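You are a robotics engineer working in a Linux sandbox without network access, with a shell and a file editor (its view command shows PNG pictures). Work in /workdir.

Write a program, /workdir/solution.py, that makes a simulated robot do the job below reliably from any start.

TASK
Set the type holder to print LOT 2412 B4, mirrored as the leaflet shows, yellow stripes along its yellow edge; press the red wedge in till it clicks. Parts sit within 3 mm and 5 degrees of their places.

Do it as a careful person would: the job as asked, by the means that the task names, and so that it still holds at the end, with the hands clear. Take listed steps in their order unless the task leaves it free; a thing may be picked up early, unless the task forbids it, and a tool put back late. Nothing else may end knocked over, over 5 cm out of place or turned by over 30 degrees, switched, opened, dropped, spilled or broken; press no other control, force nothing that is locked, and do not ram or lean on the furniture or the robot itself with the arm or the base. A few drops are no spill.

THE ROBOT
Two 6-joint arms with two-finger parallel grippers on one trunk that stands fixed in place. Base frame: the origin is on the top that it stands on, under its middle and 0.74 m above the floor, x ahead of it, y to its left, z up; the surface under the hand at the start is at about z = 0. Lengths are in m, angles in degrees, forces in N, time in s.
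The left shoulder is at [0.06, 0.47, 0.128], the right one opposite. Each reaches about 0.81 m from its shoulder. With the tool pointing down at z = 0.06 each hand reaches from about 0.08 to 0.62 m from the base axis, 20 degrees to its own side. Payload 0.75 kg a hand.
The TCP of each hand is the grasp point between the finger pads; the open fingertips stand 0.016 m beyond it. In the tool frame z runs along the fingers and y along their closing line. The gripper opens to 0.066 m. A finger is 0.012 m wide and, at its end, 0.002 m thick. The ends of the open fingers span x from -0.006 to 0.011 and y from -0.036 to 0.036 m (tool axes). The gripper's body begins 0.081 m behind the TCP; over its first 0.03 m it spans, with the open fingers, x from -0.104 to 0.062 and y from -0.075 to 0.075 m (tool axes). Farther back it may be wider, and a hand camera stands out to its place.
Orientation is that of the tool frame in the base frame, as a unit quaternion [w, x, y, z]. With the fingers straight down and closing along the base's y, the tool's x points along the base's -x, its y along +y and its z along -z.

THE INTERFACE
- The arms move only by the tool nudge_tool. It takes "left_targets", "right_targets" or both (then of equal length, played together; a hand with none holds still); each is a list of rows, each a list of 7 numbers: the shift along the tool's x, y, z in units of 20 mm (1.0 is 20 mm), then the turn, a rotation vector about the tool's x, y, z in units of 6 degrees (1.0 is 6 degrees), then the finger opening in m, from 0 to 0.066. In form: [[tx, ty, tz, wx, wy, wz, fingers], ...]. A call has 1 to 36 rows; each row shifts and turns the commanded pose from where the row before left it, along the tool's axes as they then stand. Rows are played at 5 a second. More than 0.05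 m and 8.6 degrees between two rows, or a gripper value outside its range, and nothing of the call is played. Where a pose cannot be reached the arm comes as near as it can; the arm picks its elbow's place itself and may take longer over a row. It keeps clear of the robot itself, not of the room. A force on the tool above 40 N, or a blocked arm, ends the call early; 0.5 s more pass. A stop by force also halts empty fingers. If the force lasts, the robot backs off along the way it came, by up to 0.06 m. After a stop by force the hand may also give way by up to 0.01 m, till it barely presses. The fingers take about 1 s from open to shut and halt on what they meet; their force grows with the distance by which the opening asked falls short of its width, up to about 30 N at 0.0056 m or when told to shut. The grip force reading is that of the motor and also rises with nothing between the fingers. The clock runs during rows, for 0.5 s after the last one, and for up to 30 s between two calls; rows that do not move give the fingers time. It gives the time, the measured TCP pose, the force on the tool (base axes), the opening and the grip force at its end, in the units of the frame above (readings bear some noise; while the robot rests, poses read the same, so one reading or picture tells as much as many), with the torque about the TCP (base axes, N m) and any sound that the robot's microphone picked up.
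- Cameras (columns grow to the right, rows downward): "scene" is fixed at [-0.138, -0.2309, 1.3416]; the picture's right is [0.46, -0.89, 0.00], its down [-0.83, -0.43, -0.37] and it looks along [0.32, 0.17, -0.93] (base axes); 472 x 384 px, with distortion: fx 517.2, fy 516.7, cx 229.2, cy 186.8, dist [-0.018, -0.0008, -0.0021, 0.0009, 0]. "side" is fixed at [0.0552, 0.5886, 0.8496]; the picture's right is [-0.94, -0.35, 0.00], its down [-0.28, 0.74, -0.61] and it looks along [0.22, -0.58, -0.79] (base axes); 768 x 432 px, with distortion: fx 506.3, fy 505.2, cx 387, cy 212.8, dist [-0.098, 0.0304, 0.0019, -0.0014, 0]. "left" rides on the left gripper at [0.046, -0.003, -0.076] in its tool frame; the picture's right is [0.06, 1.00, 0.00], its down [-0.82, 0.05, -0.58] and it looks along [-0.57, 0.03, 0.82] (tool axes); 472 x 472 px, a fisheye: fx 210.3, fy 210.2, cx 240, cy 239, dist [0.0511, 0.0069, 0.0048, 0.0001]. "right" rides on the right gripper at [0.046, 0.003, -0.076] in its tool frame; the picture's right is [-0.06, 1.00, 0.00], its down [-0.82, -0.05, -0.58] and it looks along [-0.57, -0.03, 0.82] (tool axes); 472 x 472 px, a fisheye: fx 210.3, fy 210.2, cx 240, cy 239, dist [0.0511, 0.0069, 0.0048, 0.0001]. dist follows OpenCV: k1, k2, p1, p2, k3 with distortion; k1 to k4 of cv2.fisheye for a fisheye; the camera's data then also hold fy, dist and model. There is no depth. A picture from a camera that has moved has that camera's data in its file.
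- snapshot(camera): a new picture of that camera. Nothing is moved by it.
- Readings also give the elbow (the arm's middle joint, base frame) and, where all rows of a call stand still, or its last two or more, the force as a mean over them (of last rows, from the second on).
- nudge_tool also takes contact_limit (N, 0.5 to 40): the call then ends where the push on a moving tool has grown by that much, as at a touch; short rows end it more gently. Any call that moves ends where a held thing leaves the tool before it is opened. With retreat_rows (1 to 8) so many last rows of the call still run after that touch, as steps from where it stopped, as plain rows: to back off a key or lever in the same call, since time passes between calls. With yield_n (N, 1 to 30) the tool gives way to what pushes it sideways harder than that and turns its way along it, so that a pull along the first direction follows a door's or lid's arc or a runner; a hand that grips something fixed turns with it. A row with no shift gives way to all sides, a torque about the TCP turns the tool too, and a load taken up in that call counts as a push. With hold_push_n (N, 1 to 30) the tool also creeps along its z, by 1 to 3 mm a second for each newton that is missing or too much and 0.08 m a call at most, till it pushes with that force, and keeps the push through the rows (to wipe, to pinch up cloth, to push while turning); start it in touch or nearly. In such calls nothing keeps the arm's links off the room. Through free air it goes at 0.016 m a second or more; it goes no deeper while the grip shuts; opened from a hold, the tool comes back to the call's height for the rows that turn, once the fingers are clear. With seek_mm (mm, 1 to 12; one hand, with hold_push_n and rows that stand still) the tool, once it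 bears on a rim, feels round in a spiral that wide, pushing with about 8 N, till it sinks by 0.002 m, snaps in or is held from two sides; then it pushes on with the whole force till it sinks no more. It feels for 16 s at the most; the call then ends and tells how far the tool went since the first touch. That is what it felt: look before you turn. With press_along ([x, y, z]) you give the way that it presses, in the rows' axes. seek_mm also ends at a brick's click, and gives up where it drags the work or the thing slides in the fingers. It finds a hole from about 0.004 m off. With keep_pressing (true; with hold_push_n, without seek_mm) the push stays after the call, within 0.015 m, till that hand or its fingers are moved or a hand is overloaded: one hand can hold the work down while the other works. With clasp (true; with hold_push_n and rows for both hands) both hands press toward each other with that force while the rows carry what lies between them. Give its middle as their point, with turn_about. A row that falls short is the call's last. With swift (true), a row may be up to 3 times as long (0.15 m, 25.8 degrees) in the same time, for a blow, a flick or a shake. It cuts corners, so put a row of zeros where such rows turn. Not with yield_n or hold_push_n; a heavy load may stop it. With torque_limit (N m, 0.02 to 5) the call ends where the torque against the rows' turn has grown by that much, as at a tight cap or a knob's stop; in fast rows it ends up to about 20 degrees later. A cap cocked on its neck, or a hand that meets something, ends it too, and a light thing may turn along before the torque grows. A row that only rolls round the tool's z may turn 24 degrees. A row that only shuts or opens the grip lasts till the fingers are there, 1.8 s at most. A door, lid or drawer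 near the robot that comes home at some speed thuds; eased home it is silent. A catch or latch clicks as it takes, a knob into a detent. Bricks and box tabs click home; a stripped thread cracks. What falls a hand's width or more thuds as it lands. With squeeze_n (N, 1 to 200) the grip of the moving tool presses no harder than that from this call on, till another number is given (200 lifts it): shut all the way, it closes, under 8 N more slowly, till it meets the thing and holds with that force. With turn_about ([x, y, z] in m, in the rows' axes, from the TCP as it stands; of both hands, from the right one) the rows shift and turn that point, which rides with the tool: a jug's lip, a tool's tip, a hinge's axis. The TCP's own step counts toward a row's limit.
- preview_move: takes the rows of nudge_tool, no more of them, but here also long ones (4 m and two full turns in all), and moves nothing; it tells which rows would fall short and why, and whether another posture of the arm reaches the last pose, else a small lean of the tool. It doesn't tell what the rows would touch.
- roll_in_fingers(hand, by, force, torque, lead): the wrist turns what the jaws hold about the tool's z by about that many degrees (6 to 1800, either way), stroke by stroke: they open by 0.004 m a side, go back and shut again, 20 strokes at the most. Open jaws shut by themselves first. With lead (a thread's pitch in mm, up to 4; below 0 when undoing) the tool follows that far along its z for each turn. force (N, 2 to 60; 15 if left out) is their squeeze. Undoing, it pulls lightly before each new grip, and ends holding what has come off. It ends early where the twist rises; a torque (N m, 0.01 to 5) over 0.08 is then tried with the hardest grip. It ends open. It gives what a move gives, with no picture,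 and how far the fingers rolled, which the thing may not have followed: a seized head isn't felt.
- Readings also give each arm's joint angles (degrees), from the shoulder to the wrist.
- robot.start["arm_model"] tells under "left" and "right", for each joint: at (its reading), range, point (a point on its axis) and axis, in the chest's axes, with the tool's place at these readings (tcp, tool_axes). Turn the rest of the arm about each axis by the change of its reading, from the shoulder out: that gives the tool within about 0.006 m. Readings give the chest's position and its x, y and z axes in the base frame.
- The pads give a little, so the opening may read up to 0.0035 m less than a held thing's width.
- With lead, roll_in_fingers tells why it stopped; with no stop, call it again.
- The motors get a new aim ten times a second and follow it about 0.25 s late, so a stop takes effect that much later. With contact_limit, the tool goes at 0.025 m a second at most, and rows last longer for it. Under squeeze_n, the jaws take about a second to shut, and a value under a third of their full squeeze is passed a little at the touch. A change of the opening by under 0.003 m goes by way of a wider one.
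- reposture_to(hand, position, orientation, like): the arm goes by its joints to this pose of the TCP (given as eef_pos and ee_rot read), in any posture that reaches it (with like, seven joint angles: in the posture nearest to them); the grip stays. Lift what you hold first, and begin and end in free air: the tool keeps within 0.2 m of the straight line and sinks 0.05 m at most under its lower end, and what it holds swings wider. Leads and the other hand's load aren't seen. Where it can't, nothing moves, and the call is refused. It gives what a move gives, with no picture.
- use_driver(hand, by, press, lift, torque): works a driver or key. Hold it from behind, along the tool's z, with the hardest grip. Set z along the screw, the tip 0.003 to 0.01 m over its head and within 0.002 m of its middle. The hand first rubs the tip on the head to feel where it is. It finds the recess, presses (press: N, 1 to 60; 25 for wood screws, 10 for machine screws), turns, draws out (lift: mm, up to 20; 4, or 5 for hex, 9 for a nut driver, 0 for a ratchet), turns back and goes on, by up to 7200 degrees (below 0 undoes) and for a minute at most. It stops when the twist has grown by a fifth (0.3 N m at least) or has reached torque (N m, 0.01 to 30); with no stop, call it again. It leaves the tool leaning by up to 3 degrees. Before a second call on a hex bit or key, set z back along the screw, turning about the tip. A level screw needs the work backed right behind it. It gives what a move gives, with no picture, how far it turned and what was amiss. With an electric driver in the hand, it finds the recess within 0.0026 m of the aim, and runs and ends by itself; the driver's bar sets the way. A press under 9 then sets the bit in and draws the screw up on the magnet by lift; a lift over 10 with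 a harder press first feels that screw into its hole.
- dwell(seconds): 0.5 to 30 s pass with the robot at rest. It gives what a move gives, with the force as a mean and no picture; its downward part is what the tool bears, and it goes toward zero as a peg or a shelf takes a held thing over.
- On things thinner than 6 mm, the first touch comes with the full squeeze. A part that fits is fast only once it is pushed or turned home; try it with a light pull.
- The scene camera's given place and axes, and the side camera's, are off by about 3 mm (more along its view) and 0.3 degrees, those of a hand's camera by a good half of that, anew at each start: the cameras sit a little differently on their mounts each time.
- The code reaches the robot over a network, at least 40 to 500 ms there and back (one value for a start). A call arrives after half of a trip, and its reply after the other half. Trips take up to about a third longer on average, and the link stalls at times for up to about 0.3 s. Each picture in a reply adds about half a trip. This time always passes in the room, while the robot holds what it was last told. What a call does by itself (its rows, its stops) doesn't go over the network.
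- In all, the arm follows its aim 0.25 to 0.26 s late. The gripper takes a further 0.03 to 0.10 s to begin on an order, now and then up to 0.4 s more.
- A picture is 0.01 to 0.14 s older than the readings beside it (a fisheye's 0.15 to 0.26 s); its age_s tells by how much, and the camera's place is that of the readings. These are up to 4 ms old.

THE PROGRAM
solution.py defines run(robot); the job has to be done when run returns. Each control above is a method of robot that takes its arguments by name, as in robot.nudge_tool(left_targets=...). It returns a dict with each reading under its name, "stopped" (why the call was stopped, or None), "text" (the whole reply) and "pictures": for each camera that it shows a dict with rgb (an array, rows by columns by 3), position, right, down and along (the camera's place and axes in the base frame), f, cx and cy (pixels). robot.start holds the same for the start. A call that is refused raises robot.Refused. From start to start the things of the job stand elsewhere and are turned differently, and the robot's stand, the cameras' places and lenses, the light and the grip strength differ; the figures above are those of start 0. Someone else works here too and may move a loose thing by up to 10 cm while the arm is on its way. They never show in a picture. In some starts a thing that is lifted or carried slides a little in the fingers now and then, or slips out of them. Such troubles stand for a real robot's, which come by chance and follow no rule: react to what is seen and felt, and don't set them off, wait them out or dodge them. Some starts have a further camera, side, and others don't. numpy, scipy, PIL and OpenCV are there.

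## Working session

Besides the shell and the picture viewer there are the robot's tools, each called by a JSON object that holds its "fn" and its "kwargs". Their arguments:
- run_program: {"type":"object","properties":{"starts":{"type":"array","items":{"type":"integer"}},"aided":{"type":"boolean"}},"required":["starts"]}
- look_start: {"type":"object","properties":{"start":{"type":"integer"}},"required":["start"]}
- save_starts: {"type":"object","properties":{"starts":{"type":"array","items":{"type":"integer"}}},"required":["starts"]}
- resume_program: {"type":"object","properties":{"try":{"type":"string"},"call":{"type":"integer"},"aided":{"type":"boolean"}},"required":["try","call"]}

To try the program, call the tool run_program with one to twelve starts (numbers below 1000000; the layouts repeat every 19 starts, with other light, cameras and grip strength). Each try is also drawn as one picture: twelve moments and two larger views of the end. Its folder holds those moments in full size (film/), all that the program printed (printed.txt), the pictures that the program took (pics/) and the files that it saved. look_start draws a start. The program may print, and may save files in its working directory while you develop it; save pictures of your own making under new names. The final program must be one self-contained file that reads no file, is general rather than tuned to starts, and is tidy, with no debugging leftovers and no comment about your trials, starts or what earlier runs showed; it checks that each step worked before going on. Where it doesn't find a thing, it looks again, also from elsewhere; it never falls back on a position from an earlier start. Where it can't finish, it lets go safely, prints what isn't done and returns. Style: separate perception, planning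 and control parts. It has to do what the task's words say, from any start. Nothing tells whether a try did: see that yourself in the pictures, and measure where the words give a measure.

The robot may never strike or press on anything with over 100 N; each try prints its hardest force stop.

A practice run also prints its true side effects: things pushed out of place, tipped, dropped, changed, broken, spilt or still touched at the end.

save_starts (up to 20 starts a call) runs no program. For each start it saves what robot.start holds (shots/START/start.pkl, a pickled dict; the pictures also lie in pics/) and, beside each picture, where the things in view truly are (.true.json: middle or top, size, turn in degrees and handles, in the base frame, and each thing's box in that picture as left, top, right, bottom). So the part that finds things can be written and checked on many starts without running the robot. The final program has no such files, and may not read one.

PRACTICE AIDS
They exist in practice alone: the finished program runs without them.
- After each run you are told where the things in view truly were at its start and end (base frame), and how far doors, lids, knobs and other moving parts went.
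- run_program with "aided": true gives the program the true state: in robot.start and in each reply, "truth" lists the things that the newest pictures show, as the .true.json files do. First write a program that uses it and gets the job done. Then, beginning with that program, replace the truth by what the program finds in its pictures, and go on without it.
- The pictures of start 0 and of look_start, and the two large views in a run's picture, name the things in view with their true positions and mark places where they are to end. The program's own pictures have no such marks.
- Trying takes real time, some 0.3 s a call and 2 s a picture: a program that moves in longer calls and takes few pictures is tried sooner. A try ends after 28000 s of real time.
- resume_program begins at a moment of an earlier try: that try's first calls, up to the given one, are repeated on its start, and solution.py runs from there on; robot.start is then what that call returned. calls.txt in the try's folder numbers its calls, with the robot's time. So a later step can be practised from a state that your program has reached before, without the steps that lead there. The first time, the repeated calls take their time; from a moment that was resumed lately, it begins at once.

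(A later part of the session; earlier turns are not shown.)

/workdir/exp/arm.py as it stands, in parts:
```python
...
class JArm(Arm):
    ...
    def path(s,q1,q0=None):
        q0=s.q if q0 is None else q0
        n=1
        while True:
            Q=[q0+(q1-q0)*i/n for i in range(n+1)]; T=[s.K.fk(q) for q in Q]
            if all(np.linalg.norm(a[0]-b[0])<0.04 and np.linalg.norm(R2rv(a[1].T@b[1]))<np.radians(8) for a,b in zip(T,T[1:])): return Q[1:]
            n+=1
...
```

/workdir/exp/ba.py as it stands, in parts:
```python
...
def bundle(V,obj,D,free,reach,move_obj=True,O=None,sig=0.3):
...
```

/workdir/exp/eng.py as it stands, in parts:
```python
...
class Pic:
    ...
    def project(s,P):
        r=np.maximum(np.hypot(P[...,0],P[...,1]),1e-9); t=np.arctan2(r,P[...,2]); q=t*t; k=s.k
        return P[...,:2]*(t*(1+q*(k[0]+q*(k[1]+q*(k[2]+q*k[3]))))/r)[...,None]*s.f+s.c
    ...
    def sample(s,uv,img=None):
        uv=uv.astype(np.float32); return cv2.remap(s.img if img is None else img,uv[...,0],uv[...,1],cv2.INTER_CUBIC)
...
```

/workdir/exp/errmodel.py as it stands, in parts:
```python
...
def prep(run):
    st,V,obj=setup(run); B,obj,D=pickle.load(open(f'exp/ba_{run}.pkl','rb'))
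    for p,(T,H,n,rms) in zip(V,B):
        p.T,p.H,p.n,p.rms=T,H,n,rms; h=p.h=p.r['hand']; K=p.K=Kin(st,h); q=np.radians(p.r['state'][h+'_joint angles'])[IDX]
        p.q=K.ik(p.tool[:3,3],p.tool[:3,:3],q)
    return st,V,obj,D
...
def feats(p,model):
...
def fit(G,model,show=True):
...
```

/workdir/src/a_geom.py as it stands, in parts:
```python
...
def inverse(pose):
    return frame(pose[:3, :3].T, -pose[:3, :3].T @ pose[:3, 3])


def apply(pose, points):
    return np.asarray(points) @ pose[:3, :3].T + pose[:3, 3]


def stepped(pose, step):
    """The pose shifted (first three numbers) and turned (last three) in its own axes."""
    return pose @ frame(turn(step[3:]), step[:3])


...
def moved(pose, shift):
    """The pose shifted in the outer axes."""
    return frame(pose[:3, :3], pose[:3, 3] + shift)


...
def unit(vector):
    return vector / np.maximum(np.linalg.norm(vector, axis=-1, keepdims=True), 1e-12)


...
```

```bash
cd /workdir
cat > exp/ba2.py <<'E'
import sys; sys.path.insert(0,'/workdir/exp')
import ba
from errmodel import *
run=sys.argv[1]
st,V,obj,D=prep(run); ba.T0=[o[1].copy() for o in obj.values()]
D.update(tw=7.8,tl=13.8,th=20,sz=20.2,bw=4.8,bl=13.8,bh=18,ww=7.8,wl=13.8,wh=25,hh=22,yz=22.1)
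free='tw tl th sw s0 s1 sz bw bl bh ww wl wh hl hw yl y0 y1 yz hh'.split()
for rnd in range(3):
    for h in('right','left'):
        G=[p for p in V if p.h==h and p.n>=4 and p.rms<np.median([p.rms for p in V])*1.3]; x,rr=fit(G,'ombgs',1)
        for p in V:
            if p.h==h:
                p.T=stepped(p.given,feats(p,'ombgs')[0]@x)
                if rnd==0: p.T=moved(p.T,[0,0,.001])
    for reach in(3,2,1.5,1.5,1.5): bundle(V,obj,D,free if reach<3 else [],reach)
    for p in V: p.rms=1.48*np.median(np.abs(p.res)) if p.res else 9
    print({k:round(float(v),2) for k,v in D.items()})
pickle.dump(([(p.T,p.H,p.n,p.rms) for p in V],obj,D),open(f'exp/ba_{run}.pkl','wb'))
print(' '.join(f"{i}:{p.n}/{p.rms:.2f}" for i,p in enumerate(V)))
E
python3 exp/ba2.py 005_start0 2>&1 | sed 's/np.float64//g; s/np.str_//g' | grep -v '^[23] ' | tail -12;  python3 exp/errmodel.py 005_start0 | grep -v '^\['
```

```text
ombgs 36 chi 1.4 res [0.54 0.72 0.37 0.24 0.15 0.04] x/s 
1.5 {('h'): (2927, (0.08), (0.58)), ('t'): (9510, (-0.03), (0.4)), ('s'): (5137, (-0.1), (0.38)), ('w'): (680, (0.04), (0.33)), ('y'): (2944, (-0.02), (0.21)), ('b'): (916, (0.08), (0.46))}
1.5 {('h'): (2922, (0.09), (0.58)), ('t'): (9511, (-0.04), (0.39)), ('s'): (5138, (-0.09), (0.37)), ('w'): (680, (0.03), (0.31)), ('y'): (2944, (-0.02), (0.2)), ('b'): (916, (0.09), (0.47))}
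1.5 {('h'): (2909, (0.08), (0.58)), ('t'): (9517, (-0.04), (0.39)), ('s'): (5134, (-0.09), (0.36)), ('w'): (679, (0.05), (0.32)), ('y'): (2944, (-0.02), (0.2)), ('b'): (917, (0.08), (0.47))}
{'tw': 7.56, 'tl': 13.63, 'th': 19.91, 'sw': 7.24, 's0': -13.14, 's1': -9.07, 'sz': 19.19, 'bw': 4.36, 'bl': 12.8, 'bh': 17.06, 'ww': 7.38, 'wl': 13.43, 'wh': 23.69, 'hl': 102.66, 'hw': 26.17, 'hh': 21.5, 'yl': 90.93, 'y0': -23.95, 'y1': -18.84, 'yz': 21.33, 'il': 92.0, 'iw': 15.0, 'fz': 6.0}
ombgs 40 chi 0.9 res [0.38 0.36 0.26 0.1  0.11 0.04] x/s 
ombgs 36 chi 1.3 res [0.48 0.74 0.29 0.23 0.14 0.05] x/s 
1.5 {('h'): (2916, (0.09), (0.59)), ('t'): (9512, (-0.03), (0.4)), ('s'): (5143, (-0.1), (0.38)), ('w'): (680, (0.05), (0.32)), ('y'): (2944, (-0.02), (0.2)), ('b'): (906, (0.08), (0.48))}
1.5 {('h'): (2922, (0.08), (0.59)), ('t'): (9507, (-0.03), (0.39)), ('s'): (5136, (-0.09), (0.37)), ('w'): (665, (0.03), (0.31)), ('y'): (2945, (-0.03), (0.2)), ('b'): (905, (0.07), (0.47))}
1.5 {('h'): (2919, (0.08), (0.58)), ('t'): (9500, (-0.03), (0.39)), ('s'): (5138, (-0.09), (0.36)), ('w'): (681, (0.03), (0.31)), ('y'): (2945, (-0.02), (0.2)), ('b'): (907, (0.08), (0.45))}
{'tw': 7.55, 'tl': 13.63, 'th': 19.99, 'sw': 7.25, 's0': -13.13, 's1': -9.06, 'sz': 19.18, 'bw': 4.32, 'bl': 12.81, 'bh': 17.07, 'ww': 7.37, 'wl': 13.43, 'wh': 23.72, 'hl': 102.67, 'hw': 26.17, 'hh': 21.49, 'yl': 90.92, 'y0': -23.95, 'y1': -18.84, 'yz': 21.33, 'il': 92.0, 'iw': 15.0, 'fz': 6.0}
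0:5/0.45 1:5/0.26 2:7/0.38 3:6/0.33 4:5/0.37 5:7/0.42 6:6/0.34 7:8/0.36 8:4/0.38 9:9/0.29 10:7/0.39 11:6/0.46 12:7/0.33 13:7/0.37 14:6/0.34 15:6/0.23 16:8/0.38 17:5/0.40 18:6/0.35 19:7/0.32 20:11/0.35 21:10/0.29 22:8/0.51 23:5/0.39 24:4/0.32 25:8/0.30 26:2/0.41 27:7/0.34 28:5/0.44 29:6/0.40 30:6/0.45 31:7/0.43 32:3/0.50 33:4/0.34 34:5/0.33 35:6/0.28 36:7/0.39 37:7/0.35 38:5/0.26 39:7/0.31 40:7/0.37 41:6/0.40 42:3/0.37 43:3/0.28 44:3/0.32 45:3/0.28 46:3/0.30 47:9/0.36 48:8/0.35 49:4/0.34 50:8/0.33 51:8/0.39 52:9/0.28 53:3/0.32 54:8/0.30 55:8/0.32 56:6/0.33 57:5/0.43 58:9/0.35 59:5/0.28 60:6/0.48 61:3/0.27 62:5/0.43 63:1/0.28 64:4/0.41 65:5/0.42 66:8/0.30 67:9/0.39 68:7/0.51 69:6/0.41 70:9/0.39 71:5/0.27 72:8/0.40 73:2/0.52 74:6/0.62 75:3/0.38 76:3/0.64 77:3/0.29 78:8/0.37 79:2/0.52 80:4/0.63 81:6/0.52 82:8/0.41 83:5/0.49 84:7/0.44 85:8/0.46 86:5/0.56 87:7/0.48 88:4/0.42 89:4/0.39 90:5/0.37 91:5/0.45 92:6/0.28 93:6/0.35 94:5/0.33 95:8/0.43 96:0/9.00 97:0/9.00 98:0/9.00 99:0/9.00 100:1/0.49
M 36 chi 477.4 res [6.71 4.39 1.06 2.65 0.5  0.25] x/s 
om 36 chi 7.7 res [1.21 1.12 0.63 0.15 0.32 0.06] x/s [-0.22  0.14 -0.48 -0.36  1.19 -1.06  0.88 -1.1   1.21 -0.6  -0.   -0.41]
oM 36 chi 7.7 res [1.16 1.13 0.61 0.15 0.32 0.06] x/s 
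omb 36 chi 1.0 res [0.42 0.36 0.24 0.09 0.09 0.05] x/s 
ombg 36 chi 1.0 res [0.37 0.34 0.25 0.09 0.09 0.05] x/s 
ombs 36 chi 0.9 res [0.37 0.33 0.23 0.09 0.1  0.04] x/s [ 0.14  0.15 -0.1  -0.26  0.85 -0.78  0.84 -0.12 -0.24 -0.49  0.07 -0.22  1.37 -0.   -0.21  0.13  0.09  0.07 -0.17 -0.04 -0.11 -0.03  0.27 -0.01 -0.08 -0.04 -0.02 -0.18 -0.01  0.02]
ombl 36 chi 1.0 res [0.41 0.33 0.24 0.1  0.1  0.04] x/s 
ombk 36 chi 1.1 res [0.41 0.36 0.26 0.1  0.09 0.05] x/s 
ombgk 36 chi 1.0 res [0.37 0.33 0.25 0.09 0.09 0.05] x/s [ 0.07  0.14 -0.23 -0.36  1.   -0.79  0.84 -0.09 -0.29 -0.48  0.05 -0.23  1.34  0.03 -0.32  0.16  0.11  0.03 -0.01  0.07  0.03 -0.17 -0.    0.   -0.    0.   -0.   -0.01]
ombgs 36 chi 0.9 res [0.35 0.33 0.23 0.1  0.1  0.05] x/s 
ombgs2 36 chi 0.8 res [0.37 0.32 0.25 0.1  0.09 0.03] x/s 
ombgsk 36 chi 0.8 res [0.35 0.31 0.24 0.1  0.1  0.04] x/s 
ombgskK 36 chi 0.8 res [0.35 0.32 0.23 0.1  0.1  0.04] x/s 
M 29 chi 953.3 res [9.72 5.46 1.73 3.8  0.96 0.12] x/s 
om 29 chi 17.8 res [1.49 1.51 0.96 0.23 0.16 0.11] x/s [-0.55  0.46 -0.41 -0.15  1.32 -0.86  0.31  0.03 -0.3  -0.05 -0.57 -0.14]
oM 29 chi 17.7 res [1.48 1.5  0.96 0.23 0.16 0.11] x/s 
omb 29 chi 0.9 res [0.47 0.64 0.24 0.19 0.11 0.04] x/s 
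ombg 29 chi 0.9 res [0.45 0.62 0.2  0.21 0.11 0.04] x/s 
ombs 29 chi 0.8 res [0.44 0.65 0.17 0.18 0.12 0.04] x/s [-0.05  0.22  0.01  0.04  1.02 -0.47  0.17 -0.07 -0.59 -0.05 -0.51 -0.3   2.52 -0.04  0.08 -0.   -0.51  0.03 -0.02 -0.05  0.11 -0.06  0.39  0.01 -0.03  0.15 -0.02  0.07 -0.06 -0.01]
ombl 29 chi 0.8 res [0.43 0.61 0.19 0.19 0.12 0.04] x/s 
ombk 29 chi 0.9 res [0.48 0.62 0.3  0.18 0.13 0.04] x/s 
ombgk 29 chi 0.9 res [0.45 0.64 0.23 0.2  0.13 0.03] x/s [-0.07  0.36 -0.04  0.07  1.23 -0.48  0.17 -0.16 -0.45 -0.06 -0.52 -0.31  2.5  -0.02  0.09 -0.03 -0.53  0.03 -0.03  0.07  0.2  -0.13  0.01 -0.01 -0.02  0.05 -0.   -0.04]
ombgs 29 chi 0.8 res [0.41 0.64 0.17 0.17 0.11 0.04] x/s 
ombgs2 29 chi 0.8 res [0.4  0.62 0.19 0.18 0.12 0.03] x/s 
ombgsk 29 chi 0.8 res [0.42 0.65 0.21 0.15 0.13 0.04] x/s 
ombgskK 29 chi 0.9 res [0.41 0.64 0.21 0.15 0.14 0.04] x/s 
```

```bash
cd /workdir; cat > exp/rectify.py <<'E'
import sys; sys.path.insert(0,'/workdir/exp')
from errmodel import *
def patch(p,T,xs,ys,z,plane='xy'):
    a,b=np.meshgrid(xs,ys); c=np.full_like(a,z)
    P={'xy':(a,b,c),'xz':(a,c,b),'yz':(c,a,b)}[plane]; Pc=apply(inverse(p.T)@T,np.stack(P,-1)*MM); uv=p.project(Pc)
    ok=p.mask(Pc)&(np.hypot(*(uv-p.c).transpose(2,0,1))<252)&(uv>1).all(-1)&(uv<470).all(-1)
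    return p.sample(uv,p.p['rgb'].astype(np.float32)),ok
E
python3 - <<'E'
import sys; sys.path.insert(0,'/workdir/exp')
from rectify import *
st,V,obj,D=prep('005_start0')
# glyph height by view consistency
for (n,_),(k,T) in obj.items():
    if k!='t': continue
    out=[]
    for z in np.arange(19,24,.25):
        A=[]
        for p in V:
            e=(inverse(T)@p.T)[:3,3]
            if np.linalg.norm(e)<0.24 and e[2]/np.linalg.norm(e)>0.6:
                a,ok=patch(p,T,np.arange(-6,6,.5),np.arange(-7,11.5,.5),z)
                if ok.all(): a=a[...,2].ravel(); A.append(unit(a-a.mean()))
        out.append(np.linalg.norm(np.mean(A,0)))
    print(n,len(A),19+.25*np.argmax(out),round(max(out),3),end='; ')
print()
k,T=list(obj.values())[0]
rows=[]
for i in (36,37,38,39,34,40,92,93,94,95):
    p=V[i]; print(i,(inverse(T)@p.T)[:3,3]*1000)
def tile(i,xs,z):
    a,ok=patch(V[i],T,xs,np.arange(32,-32,-.125),z); a=np.clip(a,0,255).astype(np.uint8)[...,::-1].copy()
    for y in range(-30,31,5): cv2.putText(a,str(y),(0,int((32-y)*8)+3),0,.35,(0,0,255),1); cv2.line(a,(22,int((32-y)*8)),(40,int((32-y)*8)),(0,0,255))
    for x in range(int(xs[0]/5)*5,int(xs[-1]),5): cv2.putText(a,str(x),(int((x-xs[0])*8)-10,10),0,.35,(0,0,255),1); cv2.line(a,(int((x-xs[0])*8),12),(int((x-xs[0])*8),30),(0,0,255))
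    return a
R=np.arange(68,110,.125); Lx=np.arange(-110,-68,.125)
cv2.imwrite('v/a.png',np.vstack([np.hstack([tile(i,R,21.5) for i in (36,39,35,41,37)]),np.hstack([tile(i,Lx,21.5) for i in (37,38,34,40,36)])]))
E
```

```text
letter l type 0 19.0 nan; letter o type 3 20.75 0.984; letter t type 3 21.0 0.992; figure two type 9 21.0 0.97; figure four type 11 21.25 0.985; figure one type 6 20.75 0.983; figure two type 16 21.0 0.981; letter b type 12 21.25 0.969; figure four type 8 21.0 0.952; figure five type 4 20.5 0.976; figure three type 8 20.75 0.977; figure eight type 16 21.25 0.956; figure seven type 9 21.25 0.966; 
36 [ 99.1    3.64 132.56]
37 [-93.89   7.02 129.68]
38 [-21.37   2.63 140.87]
39 [ 24.29   7.18 140.51]
34 [-70.78 -40.81 142.13]
40 [-54.2   52.22 141.44]
92 [-74.38 -38.56 138.76]
93 [-102.99    7.08  131.32]
94 [-27.66   9.81 137.44]
95 [-68.    56.29 139.69]
numpy/_core/fromnumeric.py:3860: RuntimeWarning: Mean of empty slice.
  return _methods._mean(a, axis=axis, dtype=dtype,
numpy/_core/_methods.py:144: RuntimeWarning: invalid value encountered in scalar divide
  ret = ret.dtype.type(ret / rcount)
```

View /workdir/v/a.png

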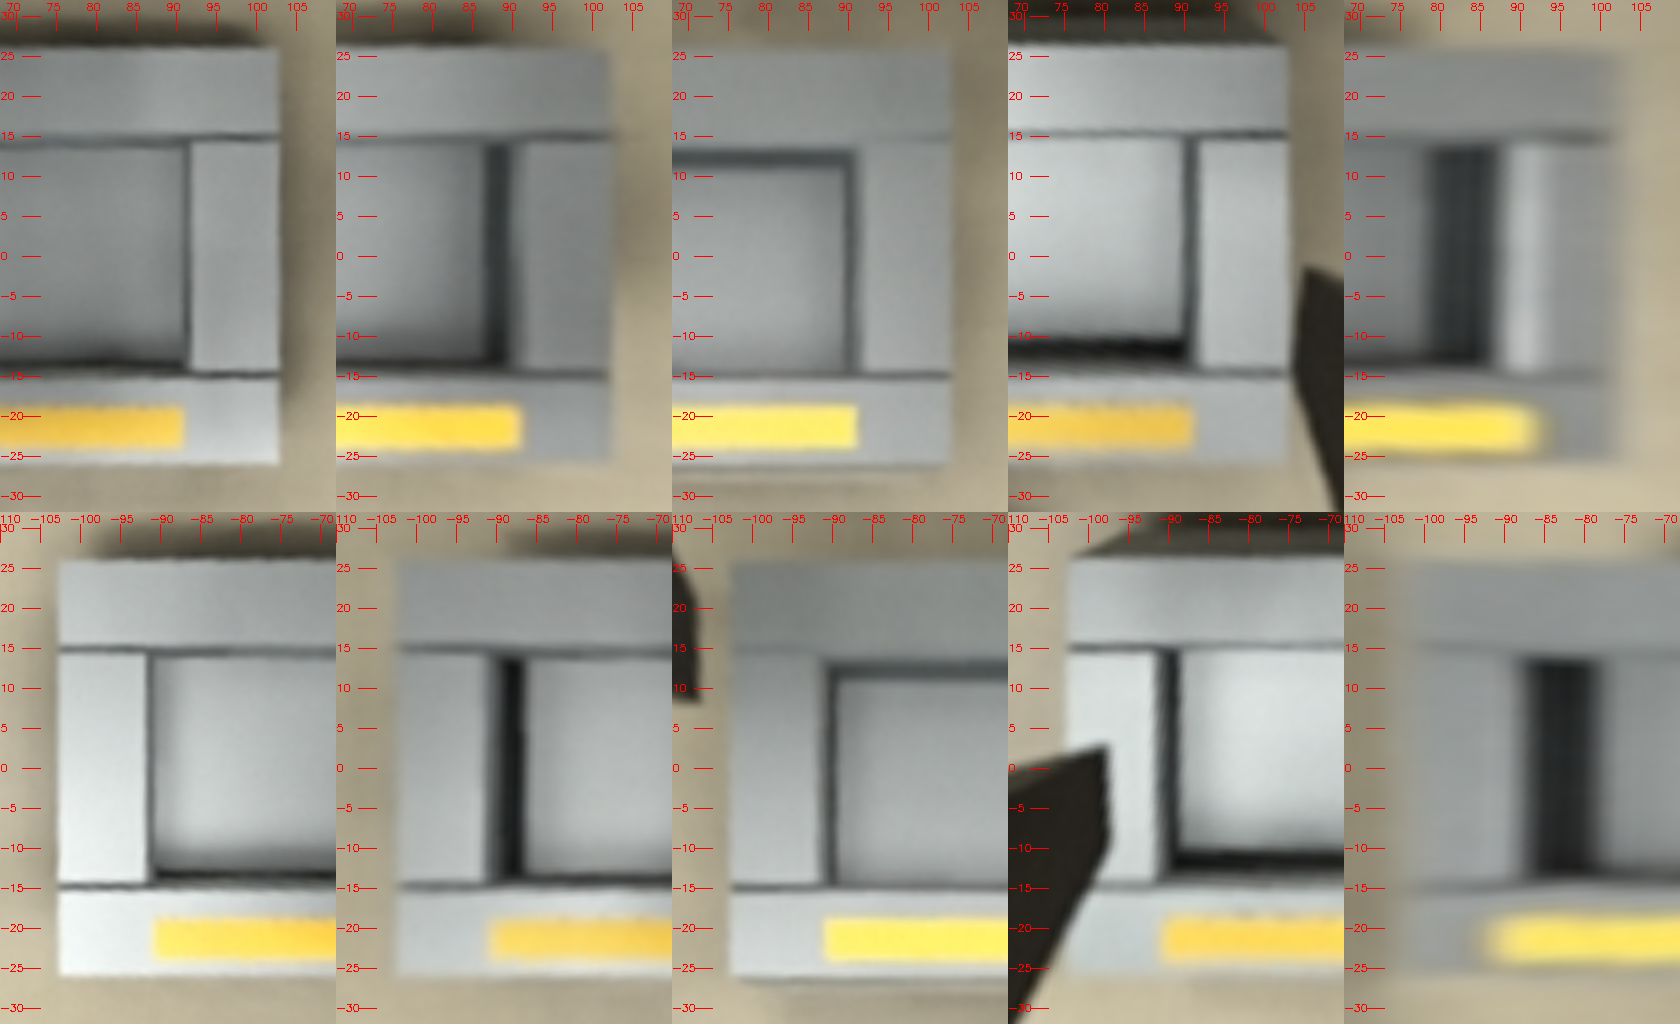

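```bash
cd /workdir; ls -la . exp src runs v | head -150
```

```text
.:
total 52
drwxr-xr-x  9 agent agent 4096 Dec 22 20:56 .
drwxr-xr-x 22 root  root  4096 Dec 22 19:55 ..
drwxr-xr-x  3 agent agent 4096 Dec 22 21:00 exp
-rw-r--r--  1 agent agent  512 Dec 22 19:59 mont.py
drwxr-xr-x  2 agent agent 4096 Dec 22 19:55 pics
drwxr-xr-x  6 agent agent 4096 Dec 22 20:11 runs
drwxr-xr-x 21 agent agent 4096 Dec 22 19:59 shots
-rw-r--r--  1 agent agent 2321 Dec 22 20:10 solution.py
drwxr-xr-x  2 agent agent 4096 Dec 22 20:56 src
drwxr-xr-x  3 agent agent 4096 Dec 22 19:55 start0
-rw-r--r--  1 agent agent  241 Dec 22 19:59 up.py
drwxr-xr-x  2 agent agent 4096 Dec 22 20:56 v

exp:
total 108
drwxr-xr-x 3 agent agent  4096 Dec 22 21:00 .
drwxr-xr-x 9 agent agent  4096 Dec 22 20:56 ..
drwxr-xr-x 2 agent agent  4096 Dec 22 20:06 __pycache__
-rw-r--r-- 1 agent agent  2466 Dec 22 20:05 arm.py
-rw-r--r-- 1 agent agent  6690 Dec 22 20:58 ba.py
-rw-r--r-- 1 agent agent  1002 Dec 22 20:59 ba2.py
-rw-r--r-- 1 agent agent 55551 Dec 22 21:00 ba_005_start0.pkl
-rw-r--r-- 1 agent agent  2355 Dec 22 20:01 base.py
-rw-r--r-- 1 agent agent  2225 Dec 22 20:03 camtruth.py
-rw-r--r-- 1 agent agent  3899 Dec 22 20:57 eng.py
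-rw-r--r-- 1 agent agent  3032 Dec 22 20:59 errmodel.py
-rw-r--r-- 1 agent agent  1481 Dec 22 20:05 kin.py
-rw-r--r-- 1 agent agent   418 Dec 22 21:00 rectify.py

runs:
total 24
drwxr-xr-x 6 agent agent 4096 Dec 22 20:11 .
drwxr-xr-x 9 agent agent 4096 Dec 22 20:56 ..
drwxr-xr-x 3 agent agent 4096 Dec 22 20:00 002_start5
drwxr-xr-x 4 agent agent 4096 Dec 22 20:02 003_start0
drwxr-xr-x 4 agent agent 4096 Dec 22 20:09 004_start0
drwxr-xr-x 4 agent agent 4096 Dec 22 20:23 005_start0

src:
total 12
drwxr-xr-x 2 agent agent 4096 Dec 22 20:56 .
drwxr-xr-x 9 agent agent 4096 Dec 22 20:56 ..
-rw-r--r-- 1 agent agent 2059 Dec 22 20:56 a_geom.py

v:
total 12080
drwxr-xr-x 2 agent agent    4096 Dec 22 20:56 .
drwxr-xr-x 9 agent agent    4096 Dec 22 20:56 ..
-rw-r--r-- 1 agent agent 1228514 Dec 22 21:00 a.png
-rw-r--r-- 1 agent agent 3170060 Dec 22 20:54 b.png
-rw-r--r-- 1 agent agent 1397153 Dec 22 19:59 c.png
-rw-r--r-- 1 agent agent 4338106 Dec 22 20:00 m0.png
-rw-r--r-- 1 agent agent 2040537 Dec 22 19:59 m1.png
-rw-r--r-- 1 agent agent   90983 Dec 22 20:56 open_left.png
-rw-r--r-- 1 agent agent   81304 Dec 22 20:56 open_right.png
```

```bash
cd /workdir; cat src/a_geom.py exp/base.py exp/kin.py exp/arm.py
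```

```text
import itertools
from dataclasses import dataclass, field

import cv2
import numpy as np
from scipy.spatial.transform import Rotation

MM = 1e-3
DEG = np.pi / 180
X, Y, Z = np.eye(3)


# ---------------------------------------------------------------- geometry

def turn(vector):
    """Rotation matrix of a rotation vector."""
    return cv2.Rodrigues(np.asarray(vector, float))[0]


def turn_vector(matrix):
    return Rotation.from_matrix(matrix).as_rotvec()


def frame(rotation=None, position=(0, 0, 0)):
    pose = np.eye(4)
    if rotation is not None:
        pose[:3, :3] = rotation
    pose[:3, 3] = position
    return pose


def flat_frame(x, y, z, yaw):
    return frame(turn(Z * yaw), (x, y, z))


def inverse(pose):
    return frame(pose[:3, :3].T, -pose[:3, :3].T @ pose[:3, 3])


def apply(pose, points):
    return np.asarray(points) @ pose[:3, :3].T + pose[:3, 3]


def stepped(pose, step):
    """The pose shifted (first three numbers) and turned (last three) in its own axes."""
    return pose @ frame(turn(step[3:]), step[:3])


def difference(a, b):
    """The step that leads from pose a to pose b."""
    d = inverse(a) @ b
    return np.r_[d[:3, 3], turn_vector(d[:3, :3])]


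def moved(pose, shift):
    """The pose shifted in the outer axes."""
    return frame(pose[:3, :3], pose[:3, 3] + shift)


def skew(v):
    return np.array([[0, -v[2], v[1]], [v[2], 0, -v[0]], [-v[1], v[0], 0]])


def step_map(pose):
    """Matrix that turns a step of a frame into the step of `pose`, which rides on it."""
    back = pose[:3, :3].T
    return np.block([[back, -back @ skew(pose[:3, 3])], [np.zeros((3, 3)), back]])


def wrap(angle):
    return (angle + np.pi) % (2 * np.pi) - np.pi


def heading(vector):
    return np.arctan2(vector[1], vector[0])


def unit(vector):
    return vector / np.maximum(np.linalg.norm(vector, axis=-1, keepdims=True), 1e-12)


def spread(shift, angle):
    """Covariance of a step, from its deviations in mm and degrees."""
    return np.diag(np.r_[np.ones(3) * shift * MM, np.ones(3) * angle * DEG] ** 2)
import numpy as np, pickle, time, os, sys
from scipy.spatial.transform import Rotation as Rot
def quat2R(q): return Rot.from_quat([q[1],q[2],q[3],q[0]]).as_matrix()
def R2quat(R):
    q=Rot.from_matrix(R).as_quat(); return [q[3],q[0],q[1],q[2]]
DOWN=np.diag([-1.,1,-1])
def Rz(a): return Rot.from_euler('z',a,degrees=True).as_matrix()
def Ry(a): return Rot.from_euler('y',a,degrees=True).as_matrix()
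def Rx(a): return Rot.from_euler('x',a,degrees=True).as_matrix()
LOG=[]
def rec(tag,r,**k):
    d=dict(r); d['tag']=tag; d.update(k); LOG.append(d); return r
def save():
    pickle.dump(LOG,open('log.pkl','wb'))
class Arm:
    def __init__(s,robot,h):
        s.robot=robot; s.h=h; s.last=robot.start
        s.p=np.array(robot.start[h+'_eef_pos']); s.R=quat2R(robot.start[h+'_ee_rot']); s.w=0.066
    def rows(s,p,R,w=None,step=0.03,ang=7,n=None):
        w=s.w if w is None else w
        rv=Rot.from_matrix(s.R.T@R).as_rotvec()
        n=n or int(max(1,np.ceil(np.linalg.norm(p-s.p)/step),np.ceil(np.degrees(np.linalg.norm(rv))/ang)))
        out=[]; d=(np.array(p)-s.p)/n; Rc=s.R
        for i in range(n):
            out.append([*(Rc.T@d/0.02),*(np.degrees(rv/n)/6),w]); Rc=Rc@Rot.from_rotvec(rv/n).as_matrix()
        s.p=np.array(p,float); s.R=R; s.w=w
        return [[float(x) for x in r] for r in out]
    def go(s,p,R=None,w=None,tag='go',still=0,step=0.03,ang=7,n=None,**k):
        rows=s.rows(np.array(p,float),s.R if R is None else R,w,step,ang,n)+[[0,0,0,0,0,0,s.w]]*still
        for i in range(0,len(rows),36):
            t=time.time()
            r=s.robot.nudge_tool(**{s.h+'_targets':rows[i:i+36]},**k)
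            s.last=rec(tag,r,cmd_p=s.p.copy(),cmd_R=s.R.copy(),hand=s.h,wall=time.time()-t)
        return r
    def err(s):
        r=s.last
        return (np.array(r[s.h+'_eef_pos'])-s.p)*1000, np.degrees(Rot.from_matrix(quat2R(r[s.h+'_ee_rot'])@s.R.T).as_rotvec())
    def show(s,tag=''):
        e,a=s.err(); r=s.last
        print(tag,'t',r['t'],'err',np.round(e,1),np.round(a,2),'F',r[s.h+'_ft_force'],'w',r[s.h+'_width'],r[s.h+'_finger_force'],'q',r[s.h+'_joint angles'],r['stopped'])
    def snap(s,tag='snap',cam=None):
        t=time.time()
        r=s.robot.snapshot(camera=cam or s.h)
        return rec(tag,r,hand=s.h,wall=time.time()-t,state=s.last if 'pictures' not in s.last or not s.last['pictures'] else None)
import numpy as np
from scipy.spatial.transform import Rotation as Rot
def rv2R(v):
    a=np.linalg.norm(v)
    if a<1e-12: return np.eye(3)
    x,y,z=v/a; K=np.array([[0,-z,y],[z,0,-x],[-y,x,0]])
    return np.eye(3)+np.sin(a)*K+(1-np.cos(a))*K@K
def R2rv(R): return Rot.from_matrix(R).as_rotvec()
IDX=[0,1,3,4,5,6]
class Kin:
    def __init__(s,start,h):
        m=start['arm_model'][h]; c=np.array(start['chest position'])
        s.q0=np.radians(m['at'])[IDX]; s.pt=np.array(m['point'])[IDX]+c; s.ax=np.array(m['axis'])[IDX]
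        s.ax/=np.linalg.norm(s.ax,axis=1)[:,None]
        s.lim=np.radians(m['range'])[IDX]; s.tcp=np.array(m['tcp'])+c
        s.R0=Rot.from_matrix(np.array(m['tool_axes']).T).as_matrix()
    def chain(s,q):
        R=np.eye(3); t=np.zeros(3); P=[];A=[]
        for i in range(6):
            P.append(R@s.pt[i]+t); A.append(R@s.ax[i])
            E=rv2R(s.ax[i]*(q[i]-s.q0[i])); t=t+R@(s.pt[i]-E@s.pt[i]); R=R@E
        return R@s.tcp+t,R@s.R0,np.array(P),np.array(A)
    def fk(s,q): return s.chain(q)[:2]
    def jac(s,q):
        p,R,P,A=s.chain(q); return np.vstack([np.cross(A,p-P).T,A.T])
    def ik(s,p,R,q):
        q=np.array(q,float)
        for i in range(40):
            p1,R1,P,A=s.chain(q); J=np.vstack([np.cross(A,p1-P).T,0.2*A.T])
            e=np.r_[p-p1,0.2*R2rv(R@R1.T)]
            if np.linalg.norm(e)<1e-6: return q
            d=np.linalg.solve(J.T@J+1e-6*np.eye(6),J.T@e); q+=d*min(1,0.4/np.abs(d).max())
        return None
from base import *; from kin import *
np.set_printoptions(precision=2,suppress=True,linewidth=200)
class JArm(Arm):
    def __init__(s,robot,h):
        super().__init__(robot,h); s.K=Kin(robot.start,h); s.q=s.K.ik(s.p,s.R,s.K.q0); s.sg=1 if h=='right' else -1
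    def solve(s,p,R):
        sh=s.K.pt[1]; w=np.array(p)-0.2*R[:,2]; d=w-sh; r=np.hypot(*d[:2]); D=np.linalg.norm(d)
        if D>0.6: return None
        a=np.arctan2(d[1],d[0]); L1,L2=0.30594,0.3
        q2=np.arctan2(r,d[2])-np.arccos((L1*L1+D*D-L2*L2)/(2*L1*D)); e=np.pi-np.arccos((L1*L1+L2*L2-D*D)/(2*L1*L2))
        q=np.array([s.sg*a,q2-0.1974,e+0.1974,0,np.pi-q2-e,0])
        y=np.arctan2(R[1,1],R[0,1])-np.pi/2
        q[5]=(s.sg*(a-y)+np.pi)%(2*np.pi)-np.pi
        q=s.K.ik(np.array(p),R,q)
        if q is None: return None
        q[5]=(q[5]+np.pi)%(2*np.pi)-np.pi
        if (q<s.K.lim[:,0]+0.05).any() or (q>s.K.lim[:,1]-0.05).any(): return None
        return q
    def play(s,Q,w=None,tag='go',**k):
        rows=[]
        for q in Q:
            p,R=s.K.fk(q); rows+=s.rows(p,R,w,n=1)
        s.q=np.array(Q[-1])
        for i in range(0,len(rows),36):
            r=s.robot.nudge_tool(**{s.h+'_targets':rows[i:i+36]},**k)
            s.last=rec(tag,r,cmd_p=s.p.copy(),cmd_R=s.R.copy(),hand=s.h,qc=s.q.copy())
        return r
    def path(s,q1,q0=None):
        q0=s.q if q0 is None else q0
        n=1
        while True:
            Q=[q0+(q1-q0)*i/n for i in range(n+1)]; T=[s.K.fk(q) for q in Q]
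            if all(np.linalg.norm(a[0]-b[0])<0.04 and np.linalg.norm(R2rv(a[1].T@b[1]))<np.radians(8) for a,b in zip(T,T[1:])): return Q[1:]
            n+=1
    def dither(s,q,amp=1,n=6,hold=1):
        a=np.radians([0.3,0.9,-0.9,0.3,0.4,0.3])*amp
        return [q+a*(-1)**i*(1-i/n) for i in range(n) for _ in range(hold)]+[q]
    def qm(s):
        r=s.last; return s.K.ik(np.array(r[s.h+'_eef_pos']),quat2R(r[s.h+'_ee_rot']),np.radians(r[s.h+'_joint angles'])[IDX])
    def jshow(s,tag):
        e,a=s.err(); print(tag,s.last['t'],'e',e,'c-m',np.degrees(s.q-s.qm()),s.last['stopped'])
    def via(s,p,R,z=0.16,w=None,settle=True):
        q1=s.solve(p,R)
        if q1 is None: return False
        qa=s.solve([*s.p[:2],max(z,s.p[2])],s.R); qb=s.solve([p[0],p[1],max(z,p[2])],R)
        qa=s.q if qa is None else qa; qb=q1 if qb is None else qb
        Q=s.path(qa)+s.path(qb,qa)+s.path(q1,qb)
        s.play(Q+([q1]+s.dither(q1,2,8)+[q1] if settle else [q1,q1]),w); return True
```

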